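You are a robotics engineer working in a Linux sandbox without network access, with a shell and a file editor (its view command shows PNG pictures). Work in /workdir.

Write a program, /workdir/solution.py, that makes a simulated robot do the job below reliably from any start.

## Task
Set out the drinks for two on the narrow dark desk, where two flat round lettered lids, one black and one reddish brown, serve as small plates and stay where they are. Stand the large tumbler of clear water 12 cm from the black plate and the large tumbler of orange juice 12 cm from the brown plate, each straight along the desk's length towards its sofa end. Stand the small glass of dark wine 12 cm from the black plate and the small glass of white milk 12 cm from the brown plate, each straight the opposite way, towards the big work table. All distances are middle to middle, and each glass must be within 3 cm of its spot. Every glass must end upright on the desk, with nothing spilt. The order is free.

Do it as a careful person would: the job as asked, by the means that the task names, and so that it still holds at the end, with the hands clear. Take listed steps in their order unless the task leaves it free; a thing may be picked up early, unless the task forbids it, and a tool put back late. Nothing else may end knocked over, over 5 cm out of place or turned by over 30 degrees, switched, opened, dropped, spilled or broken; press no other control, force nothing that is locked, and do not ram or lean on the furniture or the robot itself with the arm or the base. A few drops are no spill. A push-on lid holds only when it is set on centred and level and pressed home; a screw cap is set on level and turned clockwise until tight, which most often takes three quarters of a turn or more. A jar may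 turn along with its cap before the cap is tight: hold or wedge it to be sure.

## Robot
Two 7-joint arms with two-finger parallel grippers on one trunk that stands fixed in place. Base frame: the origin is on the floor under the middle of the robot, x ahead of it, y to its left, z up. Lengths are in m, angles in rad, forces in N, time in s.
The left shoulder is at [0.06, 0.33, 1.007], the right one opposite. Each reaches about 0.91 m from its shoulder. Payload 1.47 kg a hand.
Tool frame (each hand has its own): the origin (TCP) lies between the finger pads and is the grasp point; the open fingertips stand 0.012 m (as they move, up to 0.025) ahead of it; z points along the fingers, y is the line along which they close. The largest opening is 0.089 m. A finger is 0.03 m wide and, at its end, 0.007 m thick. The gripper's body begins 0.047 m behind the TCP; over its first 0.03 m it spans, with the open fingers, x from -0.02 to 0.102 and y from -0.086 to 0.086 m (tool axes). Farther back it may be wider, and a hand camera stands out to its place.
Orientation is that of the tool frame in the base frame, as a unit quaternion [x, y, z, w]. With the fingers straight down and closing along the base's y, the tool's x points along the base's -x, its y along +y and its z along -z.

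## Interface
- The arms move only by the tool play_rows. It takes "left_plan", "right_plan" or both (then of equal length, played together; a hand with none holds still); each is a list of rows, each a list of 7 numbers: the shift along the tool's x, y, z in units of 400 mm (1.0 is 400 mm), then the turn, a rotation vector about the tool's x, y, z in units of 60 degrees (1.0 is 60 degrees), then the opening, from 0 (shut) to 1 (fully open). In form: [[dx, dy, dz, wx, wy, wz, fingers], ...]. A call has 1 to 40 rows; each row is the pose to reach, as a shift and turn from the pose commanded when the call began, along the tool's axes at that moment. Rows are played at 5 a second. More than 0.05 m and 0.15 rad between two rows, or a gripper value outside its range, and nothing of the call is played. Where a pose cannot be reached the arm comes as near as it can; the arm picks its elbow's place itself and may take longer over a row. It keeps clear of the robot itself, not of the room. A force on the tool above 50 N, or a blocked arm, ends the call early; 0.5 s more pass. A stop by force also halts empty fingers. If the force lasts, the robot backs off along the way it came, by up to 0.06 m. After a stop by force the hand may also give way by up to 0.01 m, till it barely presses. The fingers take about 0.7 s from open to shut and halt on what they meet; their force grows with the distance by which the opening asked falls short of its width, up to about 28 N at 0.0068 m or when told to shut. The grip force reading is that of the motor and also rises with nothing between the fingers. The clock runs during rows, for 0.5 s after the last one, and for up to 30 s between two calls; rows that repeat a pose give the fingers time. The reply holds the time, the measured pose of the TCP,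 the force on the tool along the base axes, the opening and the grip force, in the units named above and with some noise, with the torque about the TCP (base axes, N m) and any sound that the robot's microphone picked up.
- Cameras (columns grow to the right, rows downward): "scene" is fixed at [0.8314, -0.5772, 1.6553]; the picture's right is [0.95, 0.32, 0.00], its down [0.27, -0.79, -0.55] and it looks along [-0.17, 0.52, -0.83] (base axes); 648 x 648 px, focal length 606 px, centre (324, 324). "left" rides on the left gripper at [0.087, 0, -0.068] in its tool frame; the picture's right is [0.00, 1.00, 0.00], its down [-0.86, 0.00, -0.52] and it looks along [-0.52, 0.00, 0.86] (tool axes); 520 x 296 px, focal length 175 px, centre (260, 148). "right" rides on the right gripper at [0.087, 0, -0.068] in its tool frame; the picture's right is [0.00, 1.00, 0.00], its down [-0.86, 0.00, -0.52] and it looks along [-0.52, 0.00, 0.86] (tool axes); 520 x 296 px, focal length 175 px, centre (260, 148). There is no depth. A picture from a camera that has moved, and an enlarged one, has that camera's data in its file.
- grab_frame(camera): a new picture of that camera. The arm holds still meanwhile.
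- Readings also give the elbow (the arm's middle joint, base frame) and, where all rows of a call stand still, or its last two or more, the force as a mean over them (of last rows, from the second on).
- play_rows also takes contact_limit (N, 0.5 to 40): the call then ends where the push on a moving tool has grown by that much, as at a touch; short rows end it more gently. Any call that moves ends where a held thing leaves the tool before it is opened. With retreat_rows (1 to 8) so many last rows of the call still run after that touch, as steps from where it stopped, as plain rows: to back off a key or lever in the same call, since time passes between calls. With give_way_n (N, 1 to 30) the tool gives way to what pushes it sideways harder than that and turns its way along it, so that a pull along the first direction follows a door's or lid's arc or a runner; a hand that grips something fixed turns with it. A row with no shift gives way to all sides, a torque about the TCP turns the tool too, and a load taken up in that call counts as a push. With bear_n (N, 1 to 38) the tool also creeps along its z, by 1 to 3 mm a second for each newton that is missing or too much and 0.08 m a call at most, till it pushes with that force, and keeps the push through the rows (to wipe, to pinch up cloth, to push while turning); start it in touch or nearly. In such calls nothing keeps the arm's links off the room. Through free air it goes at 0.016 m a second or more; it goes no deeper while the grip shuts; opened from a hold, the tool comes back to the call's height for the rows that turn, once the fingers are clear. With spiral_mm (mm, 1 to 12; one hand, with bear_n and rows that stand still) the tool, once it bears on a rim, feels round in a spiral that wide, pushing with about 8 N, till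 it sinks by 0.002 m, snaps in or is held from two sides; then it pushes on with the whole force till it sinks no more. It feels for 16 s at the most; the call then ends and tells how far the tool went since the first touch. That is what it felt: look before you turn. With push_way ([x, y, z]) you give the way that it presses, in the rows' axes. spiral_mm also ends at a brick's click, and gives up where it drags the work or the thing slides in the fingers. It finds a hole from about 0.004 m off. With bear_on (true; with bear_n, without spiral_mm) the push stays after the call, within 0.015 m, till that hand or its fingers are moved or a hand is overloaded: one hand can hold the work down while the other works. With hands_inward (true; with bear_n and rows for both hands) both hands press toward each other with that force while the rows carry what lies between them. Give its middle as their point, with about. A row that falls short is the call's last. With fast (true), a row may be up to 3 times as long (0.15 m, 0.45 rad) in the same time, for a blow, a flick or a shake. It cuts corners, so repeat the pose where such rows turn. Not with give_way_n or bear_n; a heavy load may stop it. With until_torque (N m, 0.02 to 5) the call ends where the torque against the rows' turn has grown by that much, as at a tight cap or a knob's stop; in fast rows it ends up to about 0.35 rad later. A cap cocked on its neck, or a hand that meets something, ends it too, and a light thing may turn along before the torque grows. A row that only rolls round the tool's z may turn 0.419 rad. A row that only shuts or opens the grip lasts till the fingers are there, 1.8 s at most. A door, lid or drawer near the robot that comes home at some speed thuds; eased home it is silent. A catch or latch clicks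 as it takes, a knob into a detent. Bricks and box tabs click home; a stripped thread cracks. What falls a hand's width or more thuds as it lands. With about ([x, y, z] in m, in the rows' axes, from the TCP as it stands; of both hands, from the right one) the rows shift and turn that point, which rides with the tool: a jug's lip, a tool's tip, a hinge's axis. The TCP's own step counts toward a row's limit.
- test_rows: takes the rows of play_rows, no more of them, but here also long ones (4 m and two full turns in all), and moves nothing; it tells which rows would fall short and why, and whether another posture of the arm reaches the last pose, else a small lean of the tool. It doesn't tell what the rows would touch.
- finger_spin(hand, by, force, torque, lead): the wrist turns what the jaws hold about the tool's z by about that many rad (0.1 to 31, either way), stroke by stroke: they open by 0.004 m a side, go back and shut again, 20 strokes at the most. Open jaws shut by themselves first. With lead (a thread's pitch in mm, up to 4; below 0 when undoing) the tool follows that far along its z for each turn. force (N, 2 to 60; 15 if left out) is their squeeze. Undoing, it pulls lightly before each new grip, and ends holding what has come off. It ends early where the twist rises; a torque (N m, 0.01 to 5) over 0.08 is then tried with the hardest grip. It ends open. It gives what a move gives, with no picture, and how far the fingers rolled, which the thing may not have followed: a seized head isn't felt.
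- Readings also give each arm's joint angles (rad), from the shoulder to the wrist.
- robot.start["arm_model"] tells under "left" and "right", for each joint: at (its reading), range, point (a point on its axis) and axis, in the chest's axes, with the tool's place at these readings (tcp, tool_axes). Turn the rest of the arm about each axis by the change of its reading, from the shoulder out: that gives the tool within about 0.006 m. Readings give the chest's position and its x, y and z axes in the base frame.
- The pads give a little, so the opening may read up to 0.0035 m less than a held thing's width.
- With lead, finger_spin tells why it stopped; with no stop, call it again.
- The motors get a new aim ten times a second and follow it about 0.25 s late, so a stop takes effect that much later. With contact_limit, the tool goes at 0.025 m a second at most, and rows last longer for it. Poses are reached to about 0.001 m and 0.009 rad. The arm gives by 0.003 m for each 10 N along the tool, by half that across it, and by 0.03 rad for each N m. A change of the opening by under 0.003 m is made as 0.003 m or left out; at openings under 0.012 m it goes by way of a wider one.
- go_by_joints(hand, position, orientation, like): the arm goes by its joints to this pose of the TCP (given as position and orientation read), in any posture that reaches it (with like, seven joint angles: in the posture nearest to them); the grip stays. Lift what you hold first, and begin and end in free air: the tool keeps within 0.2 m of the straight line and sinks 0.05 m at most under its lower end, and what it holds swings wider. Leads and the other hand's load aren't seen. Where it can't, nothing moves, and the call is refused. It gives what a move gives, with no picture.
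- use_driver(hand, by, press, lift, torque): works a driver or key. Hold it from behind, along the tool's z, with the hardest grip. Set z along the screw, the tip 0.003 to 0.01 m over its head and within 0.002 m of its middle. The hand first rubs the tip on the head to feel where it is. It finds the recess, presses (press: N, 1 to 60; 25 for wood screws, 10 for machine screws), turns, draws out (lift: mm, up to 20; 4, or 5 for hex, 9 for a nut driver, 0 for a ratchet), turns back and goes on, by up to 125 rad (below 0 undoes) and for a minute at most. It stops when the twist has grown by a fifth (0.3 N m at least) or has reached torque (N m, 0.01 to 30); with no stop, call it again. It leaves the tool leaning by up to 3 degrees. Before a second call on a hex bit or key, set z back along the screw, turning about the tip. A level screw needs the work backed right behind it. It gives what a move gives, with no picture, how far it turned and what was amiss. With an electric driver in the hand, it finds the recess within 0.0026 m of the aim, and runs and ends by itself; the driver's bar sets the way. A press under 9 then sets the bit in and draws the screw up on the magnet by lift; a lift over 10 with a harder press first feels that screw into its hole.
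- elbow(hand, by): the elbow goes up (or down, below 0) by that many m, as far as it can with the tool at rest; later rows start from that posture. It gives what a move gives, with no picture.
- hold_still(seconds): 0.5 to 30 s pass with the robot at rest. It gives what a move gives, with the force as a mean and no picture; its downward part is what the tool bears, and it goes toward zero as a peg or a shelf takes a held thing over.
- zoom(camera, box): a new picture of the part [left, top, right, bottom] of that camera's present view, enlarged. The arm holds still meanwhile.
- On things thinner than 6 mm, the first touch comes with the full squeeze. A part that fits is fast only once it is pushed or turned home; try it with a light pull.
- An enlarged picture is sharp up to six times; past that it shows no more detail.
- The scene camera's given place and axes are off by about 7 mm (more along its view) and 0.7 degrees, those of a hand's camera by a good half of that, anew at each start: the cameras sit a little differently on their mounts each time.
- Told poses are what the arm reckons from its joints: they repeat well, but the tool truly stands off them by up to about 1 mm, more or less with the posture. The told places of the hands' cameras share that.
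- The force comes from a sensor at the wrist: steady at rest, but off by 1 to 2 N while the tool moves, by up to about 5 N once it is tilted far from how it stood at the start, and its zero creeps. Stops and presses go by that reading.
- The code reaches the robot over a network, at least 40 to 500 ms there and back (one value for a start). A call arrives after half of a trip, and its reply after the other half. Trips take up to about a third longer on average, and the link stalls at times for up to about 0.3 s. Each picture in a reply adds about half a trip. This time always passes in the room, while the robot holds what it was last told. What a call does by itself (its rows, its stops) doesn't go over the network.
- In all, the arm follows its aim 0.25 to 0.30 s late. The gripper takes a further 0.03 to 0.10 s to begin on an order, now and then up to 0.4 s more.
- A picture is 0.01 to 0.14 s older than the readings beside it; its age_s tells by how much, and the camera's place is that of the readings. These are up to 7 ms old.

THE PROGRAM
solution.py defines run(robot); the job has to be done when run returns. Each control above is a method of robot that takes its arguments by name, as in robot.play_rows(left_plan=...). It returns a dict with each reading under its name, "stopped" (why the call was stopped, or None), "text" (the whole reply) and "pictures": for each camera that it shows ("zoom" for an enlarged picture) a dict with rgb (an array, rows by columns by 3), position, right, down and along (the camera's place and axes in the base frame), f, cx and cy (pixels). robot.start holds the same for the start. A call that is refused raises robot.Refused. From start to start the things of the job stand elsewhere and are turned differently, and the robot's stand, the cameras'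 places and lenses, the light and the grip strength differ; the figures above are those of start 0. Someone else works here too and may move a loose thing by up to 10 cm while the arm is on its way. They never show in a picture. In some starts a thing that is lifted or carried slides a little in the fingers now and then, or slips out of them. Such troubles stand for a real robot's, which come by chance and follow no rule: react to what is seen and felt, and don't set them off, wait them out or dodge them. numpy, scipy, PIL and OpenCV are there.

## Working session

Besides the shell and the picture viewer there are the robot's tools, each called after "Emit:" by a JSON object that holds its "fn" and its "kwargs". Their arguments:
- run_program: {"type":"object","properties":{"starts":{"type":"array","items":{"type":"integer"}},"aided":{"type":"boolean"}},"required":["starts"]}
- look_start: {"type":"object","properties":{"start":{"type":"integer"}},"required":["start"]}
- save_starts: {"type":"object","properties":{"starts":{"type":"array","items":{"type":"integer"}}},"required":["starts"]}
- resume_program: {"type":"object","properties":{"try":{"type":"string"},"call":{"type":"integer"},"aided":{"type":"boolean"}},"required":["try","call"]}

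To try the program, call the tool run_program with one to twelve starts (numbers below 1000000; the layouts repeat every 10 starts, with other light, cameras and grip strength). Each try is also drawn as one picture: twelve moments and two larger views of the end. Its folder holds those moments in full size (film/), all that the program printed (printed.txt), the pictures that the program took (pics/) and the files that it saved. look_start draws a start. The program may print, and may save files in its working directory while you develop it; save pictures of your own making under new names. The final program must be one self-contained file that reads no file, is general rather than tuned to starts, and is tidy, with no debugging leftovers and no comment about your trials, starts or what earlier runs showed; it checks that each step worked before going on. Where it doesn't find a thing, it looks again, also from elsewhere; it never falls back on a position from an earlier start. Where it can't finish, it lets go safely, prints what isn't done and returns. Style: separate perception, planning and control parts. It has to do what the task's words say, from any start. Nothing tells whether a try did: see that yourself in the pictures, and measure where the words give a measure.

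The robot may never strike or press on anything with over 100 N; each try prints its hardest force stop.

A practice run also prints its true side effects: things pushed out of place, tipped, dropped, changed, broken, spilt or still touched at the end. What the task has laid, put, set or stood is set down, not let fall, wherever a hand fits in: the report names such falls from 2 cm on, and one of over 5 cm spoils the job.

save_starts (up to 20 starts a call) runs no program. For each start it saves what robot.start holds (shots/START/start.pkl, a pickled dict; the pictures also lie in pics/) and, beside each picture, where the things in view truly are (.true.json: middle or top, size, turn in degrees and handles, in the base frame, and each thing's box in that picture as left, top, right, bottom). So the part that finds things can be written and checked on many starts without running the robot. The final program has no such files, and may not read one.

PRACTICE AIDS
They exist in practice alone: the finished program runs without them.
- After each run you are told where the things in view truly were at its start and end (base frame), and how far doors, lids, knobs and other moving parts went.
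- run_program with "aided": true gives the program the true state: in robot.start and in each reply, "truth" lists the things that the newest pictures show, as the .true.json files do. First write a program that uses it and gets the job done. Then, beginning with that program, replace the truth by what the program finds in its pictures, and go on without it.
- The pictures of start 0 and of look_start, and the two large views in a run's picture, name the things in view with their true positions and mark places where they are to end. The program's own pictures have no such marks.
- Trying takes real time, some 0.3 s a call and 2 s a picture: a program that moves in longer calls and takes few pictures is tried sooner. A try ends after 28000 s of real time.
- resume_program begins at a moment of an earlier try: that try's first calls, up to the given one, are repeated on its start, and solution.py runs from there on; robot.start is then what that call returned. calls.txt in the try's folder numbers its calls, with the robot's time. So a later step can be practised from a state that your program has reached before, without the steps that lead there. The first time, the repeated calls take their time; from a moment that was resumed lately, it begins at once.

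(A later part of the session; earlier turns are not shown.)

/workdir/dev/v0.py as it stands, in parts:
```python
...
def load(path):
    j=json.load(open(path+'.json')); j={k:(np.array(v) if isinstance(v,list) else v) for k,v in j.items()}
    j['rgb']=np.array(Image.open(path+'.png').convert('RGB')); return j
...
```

Emit:
{"fn": "run_program", "kwargs": {"starts": [0,1,2,3,4,5,6,7,8,9], "aided": true}}

```text
start 0: the program ran to its end; ended at 55 s after 37 calls; force stops 0; side effects: none; picture: runs/007_start0/film.png
truly, at the start (base frame, m): tumbler middle [0.637, 0.023, 0.786], turned 69.0 degrees; narrow desk top top [0.73, 0.0, 0.74], turned 180.0 degrees; tumbler middle [0.621, -0.171, 0.786], turned -59.0 degrees; crystal candle holder middle [0.608, 0.278, 0.769], turned -82.0 degrees; crystal candle holder middle [0.821, 0.034, 0.769], turned -177.0 degrees; desk drawer middle [0.676, -0.151, 0.673], slid to 0.0 (shut 0.0, open 0.3)
truly, at the end (base frame, m): tumbler middle [0.637, 0.023, 0.786], turned 69.0 degrees; narrow desk top top [0.73, 0.0, 0.74], turned 180.0 degrees; tumbler middle [0.621, -0.171, 0.786], turned -59.0 degrees; crystal candle holder middle [0.608, 0.278, 0.769], turned -82.0 degrees; crystal candle holder middle [0.821, 0.034, 0.769], turned -177.0 degrees
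truly, parts that move: desk drawer slides from 0 (shut) to 300 (open) mm: 0 at the start, 0 to 0 on the way, 0 at the end; speaker power key slides from 0 (shut) to 2 (open) mm: -0 at the start, -0 to -0 on the way, -0 at the end; speaker play key slides from 0 (shut) to 2 (open) mm: -0 at the start, -0 to -0 on the way, -0 at the end
joints right t 4.7 [ 0.53 -0.33  1.25] err 0.0004 0.005 [-0.503, -0.73, 0.433, 2.555, 3.049, 0.691, -2.745] None
go right t 7.9 [ 0.46 -0.33  1.12] err 0.0009 0.005 [0.995, -0.384, -0.654, 1.906, 2.649, -0.991, -2.677] None
joints left t 14.9 [0.53 0.33 1.25] err 0.0005 0.004 [0.494, -0.728, -0.428, 2.55, -3.056, 0.679, 2.754] None
go left t 18.1 [0.46 0.33 1.12] err 0.0020 0.008 [-0.988, -0.389, 0.649, 1.909, -2.644, -0.984, 2.676] None
go right t 20.5 [ 0.65 -0.33  0.96] err 0.0033 0.009 [2.391, -0.522, -2.019, 1.765, 2.075, -0.628, -2.253] None
go right t 22.7 [ 0.65 -0.11  0.96] err 0.0027 0.011 [2.855, -0.679, -2.047, 1.581, 1.974, -0.733, -2.272] None
go right t 24.4 [ 0.593 -0.179  0.96 ] err 0.0014 0.011 [2.674, -0.702, -1.904, 1.566, 2.197, -0.995, -2.482] None
go right t 25.8 [ 0.593 -0.179  0.875] err 0.0011 0.003 [2.728, -0.73, -2.042, 1.726, 2.087, -0.813, -2.323] None
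go right t 27.7 [ 0.593 -0.179  0.96 ] err 0.0011 0.001 [2.69, -0.702, -1.915, 1.548, 2.206, -1.011, -2.478] None
go right t 29.7 [ 0.46 -0.33  1.12] err 0.0019 0.009 [1.346, -0.538, -0.799, 1.944, 2.391, -1.094, -2.445] None
go left t 32.1 [0.65 0.11 0.96] err 0.0030 0.010 [-2.164, -0.679, 2.073, 1.548, -2.032, -0.726, 2.334] None
go left t 34.3 [0.65 0.33 0.96] err 0.0005 0.005 [-2.374, -0.529, 1.995, 1.791, -2.019, -0.635, 2.21] None
go left t 36.9 [0.602 0.042 0.96 ] err 0.0014 0.005 [-2.019, -0.695, 2.047, 1.506, -2.119, -0.815, 2.424] None
go left t 38.1 [0.602 0.042 0.875] err 0.0011 0.005 [-2.101, -0.696, 2.231, 1.684, -1.974, -0.606, 2.201] None
go left t 40.0 [0.602 0.042 0.96 ] err 0.0017 0.008 [-2.04, -0.698, 2.065, 1.491, -2.122, -0.827, 2.429] None
go left t 42.0 [0.579 0.281 0.96 ] err 0.0005 0.005 [-2.19, -0.585, 1.859, 1.723, -2.272, -0.927, 2.459] None
go left t 43.3 [0.579 0.281 0.875] err 0.0003 0.004 [-2.276, -0.613, 2.016, 1.892, -2.124, -0.728, 2.274] None
go left t 45.4 [0.579 0.281 0.96 ] err 0.0012 0.003 [-2.189, -0.593, 1.848, 1.721, -2.262, -0.937, 2.449] None
go left t 47.7 [0.775 0.052 0.96 ] err 0.0350 0.048 [-2.618, -1.185, 1.998, 0.489, -1.904, -1.007, 2.831] None
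go left t 49.2 [0.775 0.052 0.875] err 0.0023 0.005 [-2.621, -1.34, 1.998, 0.445, -1.819, -0.848, 2.805] None
go left t 51.0 [0.775 0.052 0.96 ] err 0.0861 0.003 [-2.62, -1.339, 1.998, 0.454, -1.812, -0.846, 2.796] None
go left t 55.0 [0.46 0.33 1.12] err 0.0012 0.007 [-1.374, -0.546, 0.813, 1.939, -2.37, -1.112, 2.423] None

start 1: the program ran to its end; ended at 53 s after 37 calls; force stops 0; side effects: none; picture: runs/007_start1/film.png
truly, at the start (base frame, m): tumbler middle [0.634, 0.118, 0.786], turned 135.0 degrees; narrow desk top top [0.73, 0.05, 0.74], turned 180.0 degrees; tumbler middle [0.662, -0.364, 0.786], turned 28.0 degrees; crystal candle holder middle [0.856, 0.326, 0.769], turned -169.0 degrees; crystal candle holder middle [0.642, -0.035, 0.769], turned -99.0 degrees; polish tin lid middle [0.674, 0.251, 0.744], turned 180.0 degrees
truly, at the end (base frame, m): tumbler middle [0.634, 0.118, 0.786], turned 135.0 degrees; narrow desk top top [0.73, 0.05, 0.74], turned 180.0 degrees; tumbler middle [0.662, -0.364, 0.786], turned 28.0 degrees; crystal candle holder middle [0.856, 0.326, 0.769], turned -169.0 degrees; crystal candle holder middle [0.642, -0.035, 0.769], turned -99.0 degrees; polish tin lid middle [0.674, 0.251, 0.744], turned 180.0 degrees
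truly, parts that move: desk drawer slides from 0 (shut) to 300 (open) mm: 0 at the start, 0 to 0 on the way, 0 at the end; speaker power key slides from 0 (shut) to 2 (open) mm: -0 at the start, -0 to -0 on the way, -0 at the end; speaker play key slides from 0 (shut) to 2 (open) mm: -0 at the start, -0 to -0 on the way, -0 at the end; speaker volume down key slides from 0 (shut) to 2 (open) mm: -0 at the start, -0 to -0 on the way, -0 at the end
joints right t 4.7 [ 0.53 -0.33  1.25] err 0.0003 0.006 [-0.499, -0.728, 0.428, 2.553, 3.042, 0.689, -2.744] None
go right t 7.9 [ 0.46 -0.33  1.12] err 0.0004 0.005 [0.986, -0.377, -0.653, 1.901, 2.662, -0.988, -2.684] None
joints left t 12.3 [0.53 0.33 1.25] err 0.0004 0.005 [-0.492, -0.726, 0.422, 2.555, 3.047, 0.689, -2.749] None
go left t 15.3 [0.46 0.33 1.12] err 0.0008 0.007 [0.983, -0.382, -0.642, 1.908, 2.649, -0.988, -2.67] None
go right t 17.6 [ 0.65 -0.28  0.96] err 0.0008 0.006 [2.508, -0.501, -2.07, 1.765, 2.091, -0.609, -2.255] None
go right t 19.6 [ 0.65 -0.06  0.96] err 0.0013 0.007 [2.981, -0.752, -2.054, 1.459, 1.974, -0.773, -2.346] None
go right t 22.0 [ 0.622 -0.362  0.96 ] err 0.0014 0.007 [2.299, -0.497, -2.0, 1.766, 2.22, -0.689, -2.377] None
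go right t 23.1 [ 0.622 -0.362  0.875] err 0.0011 0.011 [2.485, -0.494, -2.257, 1.937, 2.011, -0.48, -2.11] None
go right t 24.7 [ 0.622 -0.362  0.96 ] err 0.0011 0.008 [2.302, -0.487, -2.012, 1.768, 2.227, -0.679, -2.381] None
go right t 27.6 [ 0.606 -0.053  0.96 ] err 0.0011 0.006 [2.964, -0.724, -2.002, 1.504, 2.066, -0.852, -2.398] None
go right t 28.8 [ 0.606 -0.053  0.875] err 0.0009 0.003 [2.958, -0.794, -2.051, 1.709, 1.796, -0.716, -2.112] None
go right t 31.2 [ 0.606 -0.053  0.96 ] err 0.0008 0.003 [2.918, -0.782, -1.895, 1.529, 1.957, -0.901, -2.335] None
go right t 33.6 [ 0.46 -0.33  1.12] err 0.0013 0.005 [1.518, -0.644, -0.84, 1.967, 2.238, -1.203, -2.309] None
go left t 36.5 [0.65 0.16 0.96] err 0.0014 0.007 [2.747, -0.599, -2.066, 1.651, 2.056, -0.67, -2.297] None
go left t 38.5 [0.65 0.38 0.96] err 0.0007 0.005 [2.367, -0.476, -2.119, 1.759, 2.145, -0.585, -2.302] None
go left t 40.8 [0.596 0.132 0.96 ] err 0.0013 0.008 [2.726, -0.555, -1.981, 1.721, 2.159, -0.735, -2.351] None
go left t 42.7 [0.596 0.132 0.875] err 0.0005 0.006 [2.831, -0.576, -2.152, 1.911, 1.904, -0.548, -2.053] None
go left t 44.5 [0.596 0.132 0.96 ] err 0.0007 0.008 [2.697, -0.574, -1.93, 1.744, 2.1, -0.752, -2.314] None
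go left t 47.1 [0.807 0.326 0.96 ] err 0.0016 0.003 [2.964, -1.203, -1.943, 0.497, 1.827, -0.977, -2.803] None
go left t 48.5 [0.807 0.326 0.875] err 0.0009 0.005 [2.763, -1.215, -1.958, 1.0, 1.58, -0.813, -2.4] None
go left t 50.4 [0.807 0.326 0.96 ] err 0.0011 0.010 [2.915, -1.21, -1.826, 0.595, 1.676, -0.997, -2.717] None
go left t 53.2 [0.46 0.33 1.12] err 0.0016 0.003 [1.573, -0.693, -0.852, 1.977, 2.189, -1.236, -2.278] None

start 2: the program ran to its end; ended at 49 s after 37 calls; force stops 0; side effects: none; picture: runs/007_start2/film.png
truly, at the start (base frame, m): tumbler middle [0.435, 0.68, 0.786], turned -45.0 degrees; narrow desk top top [0.516, 0.516, 0.74], turned -135.0 degrees; tumbler middle [0.66, 0.238, 0.786], turned -92.0 degrees; crystal candle holder middle [0.305, 0.647, 0.769], turned -163.0 degrees; crystal candle holder middle [0.513, 0.425, 0.769], turned -25.0 degrees; polish tin lid middle [0.611, 0.662, 0.744], turned -135.0 degrees; desk drawer middle [0.585, 0.372, 0.673], slid to 0.0 (shut 0.0, open 0.3); wax tin lid middle [0.766, 0.376, 0.744], turned -135.0 degrees
truly, at the end (base frame, m): tumbler middle [0.435, 0.68, 0.786], turned -45.0 degrees; narrow desk top top [0.516, 0.516, 0.74], turned -135.0 degrees; tumbler middle [0.66, 0.238, 0.786], turned -92.0 degrees; crystal candle holder middle [0.305, 0.647, 0.769], turned -163.0 degrees; crystal candle holder middle [0.513, 0.425, 0.769], turned -25.0 degrees
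truly, parts that move: desk drawer slides from 0 (shut) to 300 (open) mm: 0 at the start, 0 to 0 on the way, 0 at the end
joints right t 4.2 [0.392 0.002 1.25 ] err 0.0001 0.004 [-0.059, -0.895, 0.705, 2.562, 2.971, 0.719, -2.389] None
go right t 6.9 [ 0.343 -0.047  1.12 ] err 0.0009 0.009 [1.888, -0.426, -0.703, 1.923, 2.562, -1.007, -2.599] None
joints left t 11.4 [0.392 0.662 1.25 ] err 0.0004 0.006 [-0.34, -0.712, -0.382, 2.552, -3.053, 0.684, 2.787] None
go left t 14.2 [0.343 0.613 1.12 ] err 0.0006 0.006 [-1.744, -0.375, 0.63, 1.908, -2.665, -0.981, 2.69] None
go right t 15.1 [ 0.343 -0.047  1.12 ] err 0.0011 0.006 [1.901, -0.419, -0.719, 1.909, 2.58, -1.016, -2.613] None
go left t 18.3 [0.693 0.226 0.96 ] err 0.0019 0.007 [-2.382, -0.712, 2.082, 1.497, -2.016, -0.745, 2.34] None
go left t 20.8 [0.537 0.382 0.96 ] err 0.0016 0.004 [-1.536, -0.166, 1.225, 2.182, -2.443, -0.4, 2.423] None
go left t 22.5 [0.382 0.537 0.96 ] err 0.0015 0.008 [-1.257, -0.436, 0.361, 2.559, -2.248, -0.452, 2.126] None
go left t 25.2 [0.226 0.693 0.96 ] err 0.0018 0.007 [-1.733, -0.361, 0.353, 2.47, -2.438, -0.4, 2.36] None
go left t 26.9 [0.413 0.66  0.96 ] err 0.0005 0.003 [-2.876, -0.45, 1.777, 1.874, -2.393, -0.841, 2.492] None
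go left t 27.9 [0.413 0.66  0.875] err 0.0009 0.002 [-2.983, -0.518, 1.906, 2.056, -2.136, -0.675, 2.225] None
go left t 29.2 [0.413 0.66  0.96 ] err 0.0006 0.008 [-2.833, -0.511, 1.684, 1.902, -2.285, -0.878, 2.395] None
go left t 32.8 [0.62  0.244 0.96 ] err 0.0012 0.007 [-2.18, -0.562, 1.927, 1.749, -2.128, -0.75, 2.334] None
go left t 33.8 [0.62  0.244 0.875] err 0.0012 0.003 [-2.347, -0.536, 2.185, 1.941, -1.913, -0.522, 2.025] None
go left t 34.9 [0.62  0.244 0.96 ] err 0.0021 0.006 [-2.18, -0.55, 1.936, 1.766, -2.124, -0.735, 2.313] None
go left t 38.7 [0.287 0.624 0.96 ] err 0.0029 0.005 [-2.0, -0.36, 0.827, 2.286, -2.59, -0.733, 2.562] None
go left t 39.7 [0.287 0.624 0.875] err 0.0019 0.002 [-2.098, -0.192, 1.004, 2.423, -2.59, -0.44, 2.532] None
go left t 40.9 [0.287 0.624 0.96 ] err 0.0013 0.006 [-2.051, -0.365, 0.857, 2.29, -2.555, -0.735, 2.51] None
go left t 43.7 [0.484 0.419 0.96 ] err 0.0021 0.008 [-1.943, -0.367, 1.415, 2.08, -2.447, -0.787, 2.475] None
go left t 44.7 [0.484 0.419 0.875] err 0.0010 0.008 [-2.22, -0.323, 1.758, 2.236, -2.32, -0.541, 2.307] None
go left t 46.0 [0.484 0.419 0.96 ] err 0.0005 0.009 [-1.934, -0.37, 1.419, 2.079, -2.456, -0.777, 2.491] None
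go left t 48.8 [0.343 0.613 1.12 ] err 0.0019 0.010 [-1.951, -0.431, 0.752, 1.906, -2.55, -1.03, 2.587] None

start 3: the program ran to its end; ended at 54 s after 37 calls; force stops 0; side effects: none; picture: runs/007_start3/film.png
truly, at the start (base frame, m): tumbler middle [0.807, -0.086, 0.786], turned 12.0 degrees; narrow desk top top [0.78, 0.0, 0.74], turned 180.0 degrees; tumbler middle [0.76, -0.355, 0.786], turned -64.0 degrees; crystal candle holder middle [0.673, 0.236, 0.769], turned -164.0 degrees; crystal candle holder middle [0.841, -0.194, 0.769], turned 172.0 degrees; wax tin lid middle [0.679, -0.236, 0.744], turned 180.0 degrees; desk drawer middle [0.726, -0.151, 0.673], slid to 0.0 (shut 0.0, open 0.3)
truly, at the end (base frame, m): tumbler middle [0.807, -0.086, 0.786], turned 12.0 degrees; narrow desk top top [0.78, 0.0, 0.74], turned 180.0 degrees; tumbler middle [0.76, -0.355, 0.786], turned -64.0 degrees; crystal candle holder middle [0.673, 0.236, 0.769], turned -164.0 degrees; crystal candle holder middle [0.841, -0.194, 0.769], turned 172.0 degrees; wax tin lid middle [0.679, -0.236, 0.744], turned 180.0 degrees
truly, parts that move: desk drawer slides from 0 (shut) to 300 (open) mm: 0 at the start, 0 to 0 on the way, 0 at the end; speaker power key slides from 0 (shut) to 2 (open) mm: -0 at the start, -0 to -0 on the way, -0 at the end; speaker play key slides from 0 (shut) to 2 (open) mm: -0 at the start, -0 to -0 on the way, -0 at the end; speaker volume down key slides from 0 (shut) to 2 (open) mm: -0 at the start, -0 to -0 on the way, -0 at the end
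joints right t 6.4 [ 0.53 -0.33  1.25] err 0.0004 0.005 [0.881, -0.923, -0.737, 2.566, -2.971, 0.726, 2.356] None
go right t 9.7 [ 0.46 -0.33  1.12] err 0.0009 0.004 [-1.148, -0.44, 0.731, 1.918, -2.545, -1.023, 2.583] None
joints left t 14.1 [0.53 0.33 1.25] err 0.0003 0.001 [-0.501, -0.73, 0.431, 2.552, 3.051, 0.679, -2.747] None
go left t 17.2 [0.46 0.33 1.12] err 0.0007 0.004 [1.002, -0.389, -0.658, 1.908, 2.642, -0.988, -2.674] None
go right t 19.7 [ 0.7  -0.33  0.96] err 0.0023 0.008 [-2.557, -0.695, 2.107, 1.492, -2.053, -0.733, 2.363] None
go right t 21.7 [ 0.7  -0.11  0.96] err 0.0016 0.006 [-2.351, -0.836, 2.157, 1.227, -2.063, -0.803, 2.494] None
go right t 23.6 [ 0.76  -0.101  0.96 ] err 0.0015 0.004 [-2.525, -1.049, 2.122, 0.834, -1.95, -0.855, 2.621] None
go right t 25.5 [ 0.76  -0.101  0.875] err 0.0019 0.005 [-2.513, -1.014, 2.325, 1.114, -1.881, -0.616, 2.351] None
go right t 27.2 [ 0.76  -0.101  0.96 ] err 0.0009 0.005 [-2.52, -1.063, 2.096, 0.817, -1.943, -0.866, 2.642] None
go right t 30.0 [ 0.72  -0.354  0.96 ] err 0.0019 0.005 [-2.705, -0.887, 2.068, 1.176, -2.049, -0.942, 2.531] None
go right t 31.9 [ 0.72  -0.354  0.875] err 0.0012 0.007 [-2.705, -0.899, 2.194, 1.367, -1.972, -0.745, 2.375] None
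go right t 33.6 [ 0.72  -0.354  0.96 ] err 0.0010 0.006 [-2.721, -0.89, 2.079, 1.147, -2.068, -0.956, 2.555] None
go right t 35.3 [ 0.792 -0.202  0.96 ] err 0.0016 0.007 [-2.723, -1.107, 2.103, 0.689, -1.948, -0.894, 2.704] None
go right t 36.6 [ 0.792 -0.202  0.875] err 0.0016 0.004 [-2.662, -1.065, 2.281, 1.04, -1.878, -0.649, 2.403] None
go right t 38.5 [ 0.792 -0.202  0.96 ] err 0.0014 0.004 [-2.731, -1.133, 2.053, 0.644, -1.918, -0.923, 2.726] None
go right t 41.2 [ 0.46 -0.33  1.12] err 0.0021 0.008 [-1.292, -0.508, 0.778, 1.95, -2.417, -1.072, 2.464] None
go left t 44.5 [0.7  0.11 0.96] err 0.0005 0.007 [2.988, -0.874, -2.07, 1.227, 1.976, -0.855, -2.454] None
go left t 46.6 [0.7  0.33 0.96] err 0.0007 0.009 [2.557, -0.682, -2.121, 1.508, 2.053, -0.709, -2.36] None
go left t 49.0 [0.633 0.242 0.96 ] err 0.0013 0.005 [2.564, -0.583, -2.007, 1.674, 2.155, -0.756, -2.372] None
go left t 50.2 [0.633 0.242 0.875] err 0.0007 0.005 [2.7, -0.571, -2.231, 1.861, 1.967, -0.536, -2.105] None
go left t 52.0 [0.633 0.242 0.96 ] err 0.0013 0.006 [2.548, -0.567, -2.009, 1.688, 2.171, -0.733, -2.386] None
go left t 53.9 [0.46 0.33 1.12] err 0.0014 0.003 [1.312, -0.517, -0.789, 1.943, 2.412, -1.082, -2.461] None

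start 4: the program ran to its end; ended at 46 s after 37 calls; force stops 0; side effects: none; picture: runs/007_start4/film.png
truly, at the start (base frame, m): tumbler middle [0.708, -0.137, 0.786], turned -24.0 degrees; narrow desk top top [0.73, 0.0, 0.74], turned 180.0 degrees; tumbler middle [0.625, -0.387, 0.786], turned 21.0 degrees; crystal candle holder middle [0.612, 0.159, 0.769], turned 42.0 degrees; crystal candle holder middle [0.76, -0.017, 0.769], turned -3.0 degrees
truly, at the end (base frame, m): tumbler middle [0.708, -0.137, 0.786], turned -24.0 degrees; narrow desk top top [0.73, 0.0, 0.74], turned 180.0 degrees; tumbler middle [0.625, -0.387, 0.786], turned 21.0 degrees; crystal candle holder middle [0.612, 0.159, 0.769], turned 42.0 degrees; crystal candle holder middle [0.76, -0.017, 0.769], turned -3.0 degrees
truly, parts that move: desk drawer slides from 0 (shut) to 300 (open) mm: 0 at the start, 0 to 0 on the way, 0 at the end; speaker power key slides from 0 (shut) to 2 (open) mm: -0 at the start, -0 to -0 on the way, -0 at the end; speaker play key slides from 0 (shut) to 2 (open) mm: -0 at the start, -0 to -0 on the way, -0 at the end
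joints right t 4.6 [ 0.53 -0.33  1.25] err 0.0001 0.004 [-0.496, -0.728, 0.426, 2.553, 3.044, 0.686, -2.749] None
go right t 7.3 [ 0.46 -0.33  1.12] err 0.0004 0.007 [0.99, -0.384, -0.649, 1.909, 2.649, -0.983, -2.67] None
joints left t 11.4 [0.53 0.33 1.25] err 0.0009 0.002 [-0.499, -0.731, 0.429, 2.555, 3.049, 0.688, -2.745] None
go left t 14.1 [0.46 0.33 1.12] err 0.0017 0.005 [1.002, -0.387, -0.658, 1.904, 2.641, -0.99, -2.676] None
go right t 16.1 [ 0.65 -0.33  0.96] err 0.0021 0.008 [2.386, -0.517, -2.019, 1.782, 2.063, -0.62, -2.246] None
go right t 18.6 [ 0.65 -0.11  0.96] err 0.0021 0.002 [2.85, -0.695, -2.032, 1.56, 1.981, -0.742, -2.299] None
go right t 20.2 [ 0.67  -0.148  0.96 ] err 0.0020 0.002 [2.855, -0.819, -1.997, 1.361, 2.018, -0.918, -2.435] None
go right t 21.3 [ 0.67  -0.148  0.875] err 0.0013 0.003 [2.883, -0.826, -2.157, 1.552, 1.901, -0.707, -2.238] None
go right t 22.5 [ 0.67  -0.148  0.96 ] err 0.0009 0.003 [2.857, -0.812, -2.009, 1.361, 2.03, -0.909, -2.442] None
go right t 24.3 [ 0.596 -0.384  0.96 ] err 0.0015 0.013 [2.26, -0.635, -1.909, 1.632, 2.253, -0.956, -2.489] None
go right t 26.0 [ 0.596 -0.384  0.875] err 0.0013 0.005 [2.337, -0.654, -2.077, 1.791, 2.154, -0.757, -2.337] None
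go right t 27.2 [ 0.596 -0.384  0.96 ] err 0.0004 0.004 [2.269, -0.623, -1.929, 1.632, 2.269, -0.951, -2.482] None
go right t 30.0 [ 0.715 -0.037  0.96 ] err 0.0012 0.003 [3.06, -1.218, -1.606, 1.11, 1.412, -1.066, -2.421] None
go right t 30.9 [ 0.715 -0.037  0.875] err 0.0010 0.002 [2.993, -1.311, -1.691, 1.309, 1.253, -0.972, -2.22] None
go right t 32.1 [ 0.715 -0.037  0.96 ] err 0.0042 0.004 [3.058, -1.216, -1.62, 1.119, 1.415, -1.059, -2.412] None
go right t 34.6 [ 0.46 -0.33  1.12] err 0.0011 0.002 [1.733, -0.827, -0.857, 2.007, 2.04, -1.372, -2.159] None
go left t 37.6 [0.65 0.11 0.96] err 0.0005 0.007 [2.862, -0.665, -2.07, 1.569, 2.025, -0.71, -2.313] None
go left t 40.0 [0.65 0.33 0.96] err 0.0018 0.004 [2.443, -0.483, -2.103, 1.765, 2.133, -0.595, -2.286] None
go left t 41.5 [0.584 0.168 0.96 ] err 0.0006 0.001 [2.702, -0.67, -1.929, 1.58, 2.232, -0.983, -2.48] None
go left t 43.2 [0.584 0.168 0.875] err 0.0010 0.003 [2.752, -0.686, -2.073, 1.751, 2.131, -0.775, -2.339] None
go left t 44.4 [0.584 0.168 0.96 ] err 0.0006 0.005 [2.71, -0.663, -1.941, 1.576, 2.243, -0.984, -2.487] None
go left t 46.2 [0.46 0.33 1.12] err 0.0002 0.005 [1.342, -0.539, -0.799, 1.948, 2.386, -1.094, -2.438] None

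start 5: the program ran to its end; ended at 47 s after 37 calls; force stops 0; side effects: none; picture: runs/007_start5/film.png
truly, at the start (base frame, m): tumbler middle [0.564, 0.032, 0.786], turned -19.0 degrees; narrow desk top top [0.73, 0.05, 0.74], turned -180.0 degrees; tumbler middle [0.645, -0.199, 0.786], turned -111.0 degrees; crystal candle holder middle [0.618, 0.276, 0.769], turned 137.0 degrees; crystal candle holder middle [0.579, -0.314, 0.769], turned 66.0 degrees; polish tin lid middle [0.775, 0.338, 0.744], turned -180.0 degrees; desk drawer middle [0.676, -0.1, 0.673], slid to 0.0 (shut 0.0, open 0.3); wax tin lid middle [0.753, -0.035, 0.744], turned -180.0 degrees
truly, at the end (base frame, m): tumbler middle [0.564, 0.032, 0.786], turned -19.0 degrees; narrow desk top top [0.73, 0.05, 0.74], turned -180.0 degrees; tumbler middle [0.645, -0.199, 0.786], turned -111.0 degrees; crystal candle holder middle [0.618, 0.276, 0.769], turned 137.0 degrees; crystal candle holder middle [0.579, -0.314, 0.769], turned 66.0 degrees
truly, parts that move: desk drawer slides from 0 (shut) to 300 (open) mm: 0 at the start, 0 to 0 on the way, 0 at the end; speaker power key slides from 0 (shut) to 2 (open) mm: -0 at the start, -0 to -0 on the way, -0 at the end; speaker play key slides from 0 (shut) to 2 (open) mm: -0 at the start, -0 to -0 on the way, -0 at the end
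joints right t 4.3 [ 0.53 -0.33  1.25] err 0.0005 0.004 [-0.504, -0.73, 0.435, 2.55, 3.051, 0.681, -2.749] None
go right t 7.2 [ 0.46 -0.33  1.12] err 0.0006 0.007 [1.002, -0.393, -0.653, 1.913, 2.635, -0.984, -2.662] None
joints left t 11.8 [0.53 0.33 1.25] err 0.0006 0.004 [-0.506, -0.731, 0.436, 2.555, 3.051, 0.691, -2.744] None
go left t 14.6 [0.46 0.33 1.12] err 0.0013 0.006 [1.002, -0.387, -0.656, 1.906, 2.639, -0.993, -2.665] None
go right t 16.9 [ 0.65 -0.28  0.96] err 0.0032 0.012 [2.482, -0.534, -2.021, 1.763, 2.061, -0.639, -2.25] None
go right t 18.8 [ 0.65 -0.06  0.96] err 0.0007 0.002 [2.979, -0.759, -2.047, 1.456, 1.967, -0.778, -2.34] None
go right t 20.4 [ 0.616 -0.205  0.96 ] err 0.0009 0.007 [2.697, -0.742, -1.955, 1.463, 2.192, -1.03, -2.508] None
go right t 21.5 [ 0.616 -0.205  0.875] err 0.0007 0.005 [2.726, -0.773, -2.075, 1.632, 2.093, -0.843, -2.367] None
go right t 23.1 [ 0.616 -0.205  0.96 ] err 0.0018 0.009 [2.693, -0.745, -1.953, 1.463, 2.19, -1.031, -2.498] None
go right t 25.1 [ 0.549 -0.315  0.96 ] err 0.0019 0.007 [2.19, -0.476, -1.798, 1.845, 2.372, -0.857, -2.489] None
go right t 27.0 [ 0.549 -0.315  0.875] err 0.0018 0.002 [2.327, -0.482, -1.998, 2.025, 2.213, -0.639, -2.292] None
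go right t 28.5 [ 0.549 -0.315  0.96 ] err 0.0002 0.003 [2.185, -0.463, -1.801, 1.855, 2.381, -0.846, -2.484] None
go right t 30.1 [ 0.46 -0.33  1.12] err 0.0010 0.002 [1.326, -0.522, -0.796, 1.937, 2.405, -1.091, -2.457] None
go left t 33.0 [0.65 0.16 0.96] err 0.0016 0.008 [2.754, -0.607, -2.065, 1.644, 2.053, -0.682, -2.299] None
go left t 35.7 [0.65 0.38 0.96] err 0.0017 0.007 [2.36, -0.482, -2.11, 1.763, 2.142, -0.581, -2.299] None
go left t 38.3 [0.539 0.047 0.96 ] err 0.0015 0.005 [2.965, -0.712, -1.929, 1.527, 2.206, -1.016, -2.484] None
go left t 39.4 [0.539 0.047 0.875] err 0.0007 0.004 [2.997, -0.737, -2.049, 1.71, 2.084, -0.819, -2.321] None
go left t 40.9 [0.539 0.047 0.96 ] err 0.0014 0.005 [2.946, -0.703, -1.915, 1.552, 2.197, -1.005, -2.477] None
go left t 42.9 [0.589 0.279 0.96 ] err 0.0005 0.003 [2.445, -0.595, -1.927, 1.662, 2.297, -0.934, -2.492] None
go left t 44.0 [0.589 0.279 0.875] err 0.0013 0.005 [2.524, -0.616, -2.079, 1.833, 2.171, -0.73, -2.334] None
go left t 45.5 [0.589 0.279 0.96 ] err 0.0012 0.008 [2.45, -0.588, -1.939, 1.665, 2.302, -0.927, -2.487] None
go left t 47.3 [0.46 0.33 1.12] err 0.0007 0.004 [1.346, -0.541, -0.799, 1.95, 2.382, -1.094, -2.435] None

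start 6: the program ran to its end; ended at 47 s after 37 calls; force stops 0; side effects: none; picture: runs/007_start6/film.png
truly, at the start (base frame, m): tumbler middle [0.713, -0.139, 0.786], turned 16.0 degrees; narrow desk top top [0.73, -0.05, 0.74], turned -180.0 degrees; tumbler middle [0.612, -0.42, 0.786], turned 171.0 degrees; crystal candle holder middle [0.574, 0.147, 0.769], turned 91.0 degrees; crystal candle holder middle [0.709, -0.246, 0.769], turned -165.0 degrees; polish tin lid middle [0.716, 0.023, 0.744], turned -180.0 degrees; wax tin lid middle [0.761, -0.343, 0.744], turned -180.0 degrees
truly, at the end (base frame, m): tumbler middle [0.713, -0.139, 0.786], turned 16.0 degrees; narrow desk top top [0.73, -0.05, 0.74], turned -180.0 degrees; tumbler middle [0.612, -0.42, 0.786], turned 171.0 degrees; crystal candle holder middle [0.574, 0.147, 0.769], turned 91.0 degrees; crystal candle holder middle [0.709, -0.246, 0.769], turned -165.0 degrees
truly, parts that move: desk drawer slides from 0 (shut) to 300 (open) mm: 0 at the start, 0 to 0 on the way, 0 at the end; speaker power key slides from 0 (shut) to 2 (open) mm: -0 at the start, -0 to -0 on the way, -0 at the end; speaker play key slides from 0 (shut) to 2 (open) mm: -0 at the start, -0 to -0 on the way, -0 at the end; speaker volume down key slides from 0 (shut) to 2 (open) mm: -0 at the start, -0 to -0 on the way, -0 at the end
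joints right t 6.9 [ 0.53 -0.33  1.25] err 0.0004 0.003 [-0.503, -0.731, 0.433, 2.553, 3.042, 0.686, -2.738] None
go right t 9.5 [ 0.46 -0.33  1.12] err 0.0008 0.009 [0.99, -0.384, -0.649, 1.908, 2.646, -0.984, -2.67] None
joints left t 13.7 [0.53 0.33 1.25] err 0.0005 0.002 [-0.501, -0.73, 0.431, 2.553, 3.053, 0.686, -2.747] None
go left t 16.4 [0.46 0.33 1.12] err 0.0013 0.004 [1.002, -0.391, -0.658, 1.908, 2.641, -0.988, -2.672] None
go right t 18.5 [ 0.65 -0.38  0.96] err 0.0027 0.006 [2.323, -0.52, -2.039, 1.766, 2.07, -0.623, -2.251] None
go right t 20.9 [ 0.65 -0.16  0.96] err 0.0012 0.002 [2.717, -0.632, -2.007, 1.662, 1.986, -0.705, -2.253] None
go right t 22.0 [ 0.674 -0.15   0.96 ] err 0.0007 0.002 [2.854, -0.841, -1.984, 1.337, 2.002, -0.929, -2.447] None
go right t 23.0 [ 0.674 -0.15   0.875] err 0.0006 0.003 [2.876, -0.852, -2.129, 1.525, 1.881, -0.731, -2.246] None
go right t 24.3 [ 0.674 -0.15   0.96 ] err 0.0004 0.004 [2.857, -0.838, -1.993, 1.333, 2.009, -0.923, -2.452] None
go right t 27.0 [ 0.583 -0.415  0.96 ] err 0.0016 0.009 [2.178, -0.611, -1.895, 1.67, 2.265, -0.953, -2.459] None
go right t 28.2 [ 0.583 -0.415  0.875] err 0.0005 0.002 [2.248, -0.623, -2.056, 1.843, 2.15, -0.733, -2.316] None
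go right t 29.3 [ 0.583 -0.415  0.96 ] err 0.0008 0.006 [2.168, -0.6, -1.899, 1.676, 2.278, -0.935, -2.478] None
go right t 30.9 [ 0.669 -0.251  0.96 ] err 0.0007 0.012 [2.627, -0.749, -1.979, 1.491, 2.035, -0.878, -2.379] None
go right t 32.0 [ 0.669 -0.251  0.875] err 0.0006 0.009 [2.679, -0.731, -2.162, 1.695, 1.899, -0.637, -2.161] None
go right t 34.0 [ 0.669 -0.251  0.96 ] err 0.0012 0.002 [2.616, -0.733, -1.99, 1.501, 2.056, -0.855, -2.4] None
go right t 36.0 [ 0.46 -0.33  1.12] err 0.0006 0.003 [1.346, -0.532, -0.803, 1.944, 2.388, -1.096, -2.443] None
go left t 38.4 [0.65 0.06 0.96] err 0.0017 0.007 [3.002, -0.745, -2.087, 1.438, 2.018, -0.766, -2.374] None
go left t 40.0 [0.65 0.28 0.96] err 0.0009 0.009 [2.519, -0.48, -2.101, 1.77, 2.129, -0.578, -2.283] None
go left t 42.3 [0.546 0.157 0.96 ] err 0.0008 0.006 [2.632, -0.55, -1.894, 1.728, 2.327, -0.908, -2.489] None
go left t 43.4 [0.546 0.157 0.875] err 0.0005 0.006 [2.73, -0.576, -2.054, 1.897, 2.18, -0.705, -2.309] None
go left t 44.7 [0.546 0.157 0.96 ] err 0.0009 0.004 [2.621, -0.545, -1.883, 1.744, 2.316, -0.897, -2.477] None
go left t 47.2 [0.46 0.33 1.12] err 0.0010 0.006 [1.363, -0.543, -0.81, 1.944, 2.375, -1.103, -2.436] None

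start 7: the program ran to its end; ended at 60 s after 37 calls; force stops 0; side effects: none; picture: runs/007_start7/film.png
truly, at the start (base frame, m): tumbler middle [0.814, 0.195, 0.786], turned 29.0 degrees; narrow desk top top [0.73, 0.05, 0.74], turned -180.0 degrees; tumbler middle [0.636, -0.101, 0.786], turned 12.0 degrees; crystal candle holder middle [0.619, 0.35, 0.769], turned 104.0 degrees; crystal candle holder middle [0.558, 0.079, 0.769], turned 74.0 degrees; desk drawer middle [0.676, -0.1, 0.673], slid to 0.0 (shut 0.0, open 0.3); wax tin lid middle [0.772, -0.224, 0.744], turned -180.0 degrees
truly, at the end (base frame, m): tumbler middle [0.814, 0.195, 0.786], turned 29.0 degrees; narrow desk top top [0.73, 0.05, 0.74], turned -180.0 degrees; tumbler middle [0.636, -0.101, 0.786], turned 12.0 degrees; crystal candle holder middle [0.619, 0.35, 0.769], turned 104.0 degrees; crystal candle holder middle [0.558, 0.079, 0.769], turned 74.0 degrees
truly, parts that move: desk drawer slides from 0 (shut) to 300 (open) mm: 0 at the start, 0 to 0 on the way, 0 at the end; speaker power key slides from 0 (shut) to 2 (open) mm: -0 at the start, -0 to -0 on the way, -0 at the end; speaker play key slides from 0 (shut) to 2 (open) mm: -0 at the start, -0 to -0 on the way, -0 at the end
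joints right t 4.3 [ 0.53 -0.33  1.25] err 0.0004 0.005 [-0.496, -0.726, 0.426, 2.552, 3.046, 0.688, -2.747] None
go right t 7.9 [ 0.46 -0.33  1.12] err 0.0011 0.008 [0.981, -0.38, -0.641, 1.909, 2.651, -0.986, -2.677] None
joints left t 12.5 [0.53 0.33 1.25] err 0.0005 0.005 [-0.499, -0.73, 0.431, 2.555, 3.06, 0.688, -2.754] None
go left t 16.1 [0.46 0.33 1.12] err 0.0016 0.006 [0.995, -0.389, -0.653, 1.909, 2.644, -0.99, -2.679] None
go right t 18.9 [ 0.65 -0.28  0.96] err 0.0004 0.007 [2.492, -0.52, -2.042, 1.758, 2.08, -0.627, -2.258] None
go right t 22.2 [ 0.65 -0.06  0.96] err 0.0010 0.009 [2.979, -0.744, -2.063, 1.466, 1.977, -0.759, -2.337] None
go right t 24.9 [ 0.599 -0.116  0.96 ] err 0.0008 0.006 [2.765, -0.595, -1.967, 1.688, 2.124, -0.766, -2.358] None
go right t 26.3 [ 0.599 -0.116  0.875] err 0.0008 0.007 [2.871, -0.604, -2.15, 1.885, 1.874, -0.574, -2.035] None
go right t 29.3 [ 0.599 -0.116  0.96 ] err 0.0005 0.009 [2.737, -0.63, -1.916, 1.691, 2.079, -0.792, -2.328] None
go right t 31.6 [ 0.46 -0.33  1.12] err 0.0012 0.004 [1.415, -0.581, -0.82, 1.962, 2.321, -1.129, -2.388] None
go left t 34.7 [0.65 0.16 0.96] err 0.0014 0.009 [2.74, -0.621, -2.04, 1.651, 2.019, -0.696, -2.267] None
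go left t 37.1 [0.65 0.38 0.96] err 0.0018 0.006 [2.339, -0.503, -2.077, 1.754, 2.115, -0.6, -2.29] None
go left t 39.7 [0.765 0.204 0.96 ] err 0.0014 0.006 [2.918, -0.934, -2.136, 1.101, 1.92, -0.785, -2.463] None
go left t 41.8 [0.765 0.204 0.875] err 0.0003 0.006 [2.925, -0.934, -2.288, 1.335, 1.745, -0.579, -2.162] None
go left t 44.3 [0.765 0.204 0.96 ] err 0.0006 0.004 [2.913, -0.946, -2.112, 1.094, 1.906, -0.796, -2.461] None
go left t 46.6 [0.589 0.349 0.96 ] err 0.0003 0.006 [2.304, -0.586, -1.92, 1.677, 2.297, -0.923, -2.482] None
go left t 48.1 [0.589 0.349 0.875] err 0.0003 0.005 [2.382, -0.62, -2.072, 1.836, 2.169, -0.73, -2.334] None
go left t 51.5 [0.589 0.349 0.96 ] err 0.0012 0.004 [2.302, -0.59, -1.92, 1.677, 2.295, -0.923, -2.489] None
go left t 53.6 [0.532 0.092 0.96 ] err 0.0012 0.008 [2.787, -0.628, -1.864, 1.682, 2.231, -0.963, -2.442] None
go left t 55.0 [0.532 0.092 0.875] err 0.0009 0.004 [2.845, -0.648, -2.005, 1.862, 2.098, -0.754, -2.269] None
go left t 57.7 [0.532 0.092 0.96 ] err 0.0005 0.005 [2.768, -0.627, -1.847, 1.693, 2.232, -0.953, -2.438] None
go left t 60.1 [0.46 0.33 1.12] err 0.0014 0.005 [1.417, -0.572, -0.822, 1.95, 2.328, -1.136, -2.389] None

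start 8: the program ran to its end; ended at 53 s after 37 calls; force stops 0; side effects: none; picture: runs/007_start8/film.png
truly, at the start (base frame, m): tumbler middle [0.731, -0.093, 0.786], turned -47.0 degrees; narrow desk top top [0.73, -0.05, 0.74], turned 180.0 degrees; tumbler middle [0.638, -0.432, 0.786], turned 70.0 degrees; crystal candle holder middle [0.618, 0.19, 0.769], turned -35.0 degrees; crystal candle holder middle [0.644, -0.25, 0.769], turned -135.0 degrees; wax tin lid middle [0.742, -0.297, 0.744], turned 180.0 degrees; desk drawer middle [0.676, -0.201, 0.673], slid to 0.0 (shut 0.0, open 0.3)
truly, at the end (base frame, m): tumbler middle [0.731, -0.093, 0.786], turned -47.0 degrees; narrow desk top top [0.73, -0.05, 0.74], turned 180.0 degrees; tumbler middle [0.638, -0.432, 0.786], turned 70.0 degrees; crystal candle holder middle [0.618, 0.19, 0.769], turned -35.0 degrees; crystal candle holder middle [0.644, -0.25, 0.769], turned -135.0 degrees
truly, parts that move: desk drawer slides from 0 (shut) to 300 (open) mm: 0 at the start, 0 to 0 on the way, 0 at the end; speaker play key slides from 0 (shut) to 2 (open) mm: -0 at the start, -0 to -0 on the way, -0 at the end; speaker volume down key slides from 0 (shut) to 2 (open) mm: -0 at the start, -0 to -0 on the way, -0 at the end
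joints right t 4.7 [ 0.53 -0.33  1.25] err 0.0004 0.002 [-0.506, -0.731, 0.436, 2.55, 3.051, 0.682, -2.745] None
go right t 7.8 [ 0.46 -0.33  1.12] err 0.0002 0.003 [1.011, -0.391, -0.665, 1.908, 2.642, -0.99, -2.669] None
joints left t 14.2 [0.53 0.33 1.25] err 0.0006 0.003 [0.89, -0.925, -0.74, 2.566, -2.969, 0.728, 2.342] None
go left t 17.6 [0.46 0.33 1.12] err 0.0006 0.005 [-1.141, -0.438, 0.723, 1.922, -2.541, -1.023, 2.576] None
go right t 20.1 [ 0.65 -0.38  0.96] err 0.0005 0.004 [2.323, -0.515, -2.044, 1.766, 2.068, -0.62, -2.25] None
go right t 22.4 [ 0.65 -0.16  0.96] err 0.0005 0.002 [2.733, -0.623, -2.032, 1.656, 2.005, -0.695, -2.262] None
go right t 23.9 [ 0.693 -0.106  0.96 ] err 0.0018 0.003 [3.035, -0.972, -1.988, 1.058, 1.974, -1.021, -2.576] None
go right t 25.1 [ 0.693 -0.106  0.875] err 0.0011 0.005 [3.005, -0.988, -2.108, 1.288, 1.881, -0.815, -2.379] None
go right t 27.2 [ 0.693 -0.106  0.96 ] err 0.0009 0.006 [3.046, -0.965, -2.009, 1.063, 1.981, -1.011, -2.559] None
go right t 29.6 [ 0.609 -0.427  0.96 ] err 0.0019 0.005 [2.271, -0.682, -1.965, 1.527, 2.238, -0.995, -2.501] None
go right t 30.9 [ 0.609 -0.427  0.875] err 0.0011 0.004 [2.316, -0.707, -2.107, 1.698, 2.149, -0.789, -2.374] None
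go right t 32.8 [ 0.609 -0.427  0.96 ] err 0.0011 0.005 [2.278, -0.681, -1.983, 1.518, 2.258, -0.99, -2.522] None
go right t 34.4 [ 0.615 -0.254  0.96 ] err 0.0022 0.015 [2.592, -0.714, -1.951, 1.511, 2.199, -1.018, -2.477] None
go right t 35.8 [ 0.615 -0.254  0.875] err 0.0018 0.007 [2.608, -0.735, -2.059, 1.702, 2.093, -0.806, -2.337] None
go right t 37.7 [ 0.615 -0.254  0.96 ] err 0.0007 0.008 [2.576, -0.716, -1.937, 1.515, 2.204, -1.016, -2.498] None
go right t 39.7 [ 0.46 -0.33  1.12] err 0.0015 0.004 [1.354, -0.546, -0.799, 1.953, 2.374, -1.1, -2.424] None
go left t 42.3 [0.65 0.06 0.96] err 0.0013 0.005 [-2.154, -0.737, 2.108, 1.438, -2.032, -0.757, 2.377] None
go left t 45.2 [0.65 0.28 0.96] err 0.0014 0.003 [-2.304, -0.527, 2.019, 1.773, -2.046, -0.625, 2.236] None
go left t 47.0 [0.589 0.197 0.96 ] err 0.0018 0.005 [-2.145, -0.653, 1.925, 1.6, -2.241, -0.972, 2.478] None
go left t 48.2 [0.589 0.197 0.875] err 0.0003 0.008 [-2.201, -0.686, 2.068, 1.758, -2.136, -0.775, 2.34] None
go left t 50.9 [0.589 0.197 0.96 ] err 0.0008 0.005 [-2.154, -0.653, 1.936, 1.597, -2.239, -0.97, 2.477] None
go left t 53.0 [0.46 0.33 1.12] err 0.0012 0.003 [-1.3, -0.517, 0.784, 1.948, -2.416, -1.075, 2.464] None

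start 9: the program ran to its end; ended at 48 s after 37 calls; force stops 0; side effects: none; picture: runs/007_start9/film.png
truly, at the start (base frame, m): tumbler middle [0.614, 0.178, 0.786], turned 178.0 degrees; narrow desk top top [0.73, 0.05, 0.74], turned 180.0 degrees; tumbler middle [0.638, -0.215, 0.786], turned 7.0 degrees; crystal candle holder middle [0.712, 0.368, 0.769], turned -47.0 degrees; crystal candle holder middle [0.553, -0.045, 0.769], turned -145.0 degrees; desk drawer middle [0.676, -0.101, 0.673], slid to 0.0 (shut 0.0, open 0.3); wax tin lid middle [0.781, -0.1, 0.744], turned 180.0 degrees
truly, at the end (base frame, m): tumbler middle [0.614, 0.178, 0.786], turned 178.0 degrees; narrow desk top top [0.73, 0.05, 0.74], turned 180.0 degrees; tumbler middle [0.638, -0.215, 0.786], turned 7.0 degrees; crystal candle holder middle [0.712, 0.368, 0.769], turned -47.0 degrees; crystal candle holder middle [0.553, -0.045, 0.769], turned -145.0 degrees
truly, parts that move: desk drawer slides from 0 (shut) to 300 (open) mm: 0 at the start, 0 to 0 on the way, 0 at the end; speaker power key slides from 0 (shut) to 2 (open) mm: -0 at the start, -0 to -0 on the way, -0 at the end; speaker play key slides from 0 (shut) to 2 (open) mm: -0 at the start, -0 to -0 on the way, -0 at the end
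joints right t 4.3 [ 0.53 -0.33  1.25] err 0.0006 0.003 [-0.496, -0.73, 0.426, 2.553, 3.046, 0.686, -2.745] None
go right t 7.5 [ 0.46 -0.33  1.12] err 0.0005 0.002 [0.997, -0.382, -0.658, 1.904, 2.651, -0.986, -2.681] None
joints left t 12.3 [0.53 0.33 1.25] err 0.0004 0.004 [-0.504, -0.731, 0.433, 2.555, 3.049, 0.691, -2.744] None
go left t 15.3 [0.46 0.33 1.12] err 0.0008 0.007 [0.998, -0.391, -0.653, 1.913, 2.637, -0.986, -2.665] None
go right t 17.5 [ 0.65 -0.28  0.96] err 0.0007 0.005 [2.503, -0.51, -2.059, 1.759, 2.091, -0.62, -2.26] None
go right t 19.5 [ 0.65 -0.06  0.96] err 0.0013 0.005 [2.983, -0.757, -2.056, 1.445, 1.984, -0.778, -2.36] None
go right t 21.5 [ 0.609 -0.221  0.96 ] err 0.0011 0.007 [2.639, -0.695, -1.957, 1.529, 2.224, -0.993, -2.491] None
go right t 22.8 [ 0.609 -0.221  0.875] err 0.0015 0.004 [2.679, -0.731, -2.077, 1.691, 2.115, -0.808, -2.354] None
go right t 24.6 [ 0.609 -0.221  0.96 ] err 0.0009 0.006 [2.641, -0.703, -1.951, 1.518, 2.217, -1.004, -2.491] None
go right t 26.4 [ 0.527 -0.06   0.96 ] err 0.0013 0.005 [2.876, -0.66, -1.878, 1.635, 2.21, -0.981, -2.447] None
go right t 27.7 [ 0.527 -0.06   0.875] err 0.0016 0.009 [2.93, -0.693, -2.011, 1.799, 2.087, -0.789, -2.3] None
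go right t 29.5 [ 0.527 -0.06   0.96 ] err 0.0004 0.003 [2.882, -0.665, -1.881, 1.625, 2.218, -0.984, -2.457] None
go right t 31.9 [ 0.46 -0.33  1.12] err 0.0024 0.006 [1.412, -0.592, -0.808, 1.972, 2.311, -1.134, -2.367] None
go left t 34.0 [0.65 0.16 0.96] err 0.0027 0.014 [2.756, -0.613, -2.063, 1.635, 2.059, -0.693, -2.304] None
go left t 36.0 [0.65 0.38 0.96] err 0.0022 0.012 [2.356, -0.483, -2.11, 1.763, 2.142, -0.572, -2.3] None
go left t 38.2 [0.585 0.186 0.96 ] err 0.0007 0.008 [2.67, -0.646, -1.948, 1.595, 2.255, -0.97, -2.485] None
go left t 39.3 [0.585 0.186 0.875] err 0.0017 0.009 [2.717, -0.675, -2.072, 1.768, 2.133, -0.763, -2.335] None
go left t 41.1 [0.585 0.186 0.96 ] err 0.0006 0.008 [2.665, -0.653, -1.937, 1.595, 2.246, -0.974, -2.478] None
go left t 43.2 [0.672 0.366 0.96 ] err 0.0011 0.005 [2.464, -0.691, -2.07, 1.491, 2.143, -0.815, -2.445] None
go left t 44.5 [0.672 0.366 0.875] err 0.0007 0.005 [2.546, -0.696, -2.248, 1.67, 2.004, -0.604, -2.231] None
go left t 46.2 [0.672 0.366 0.96 ] err 0.0017 0.006 [2.47, -0.67, -2.086, 1.51, 2.149, -0.798, -2.428] None
go left t 48.3 [0.46 0.33 1.12] err 0.0009 0.009 [1.288, -0.513, -0.773, 1.946, 2.419, -1.073, -2.471] None
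```

```bash
cd /workdir; ls runs; cut -c1-200 runs/005_start2/printed.txt; for d in runs/005*; do awk '{for(i=1;i<=NF;i++) if($i=="err" && ($(i+1)>0.004 || $(i+2)>0.02)) print FILENAME,$0}' $d/printed.txt; done
```

```text
002_start0
003_start0
003_start10
004_start7
007_start0
007_start1
007_start2
007_start3
007_start4
007_start5
007_start6
007_start7
007_start8
007_start9cut: runs/005_start2/printed.txt: No such file or directory
awk: fatal: cannot open file `runs/005*/printed.txt' for reading: No such file or directory
```

```bash
cd /workdir; python3 -c "
import pickle, numpy as np, cv2
from PIL import Image
L=[pickle.load(open(f'runs/007_start{i}/log.pkl','rb')) for i in range(10)]
w=[[e['pic']['rgb'] for e in l if e['tag']=='wall'] for l in L]
big=cv2.resize(w[0][0],None,fx=3,fy=3,interpolation=cv2.INTER_CUBIC); big=(255*(big/255.)**0.6).astype('u1')
Image.fromarray(np.vstack([big[150:750],np.hstack([w[2][0],w[2][1],w[5][0]])])).save('dev/a.png')
s=[[e['pic']['rgb'] for e in l if e['tag']=='survey'] for l in L]
Image.fromarray(np.vstack([np.hstack(s[i][1:]) for i in (1,2,5,6)])).save('dev/b.png')
"
```

```text
(no output)
```

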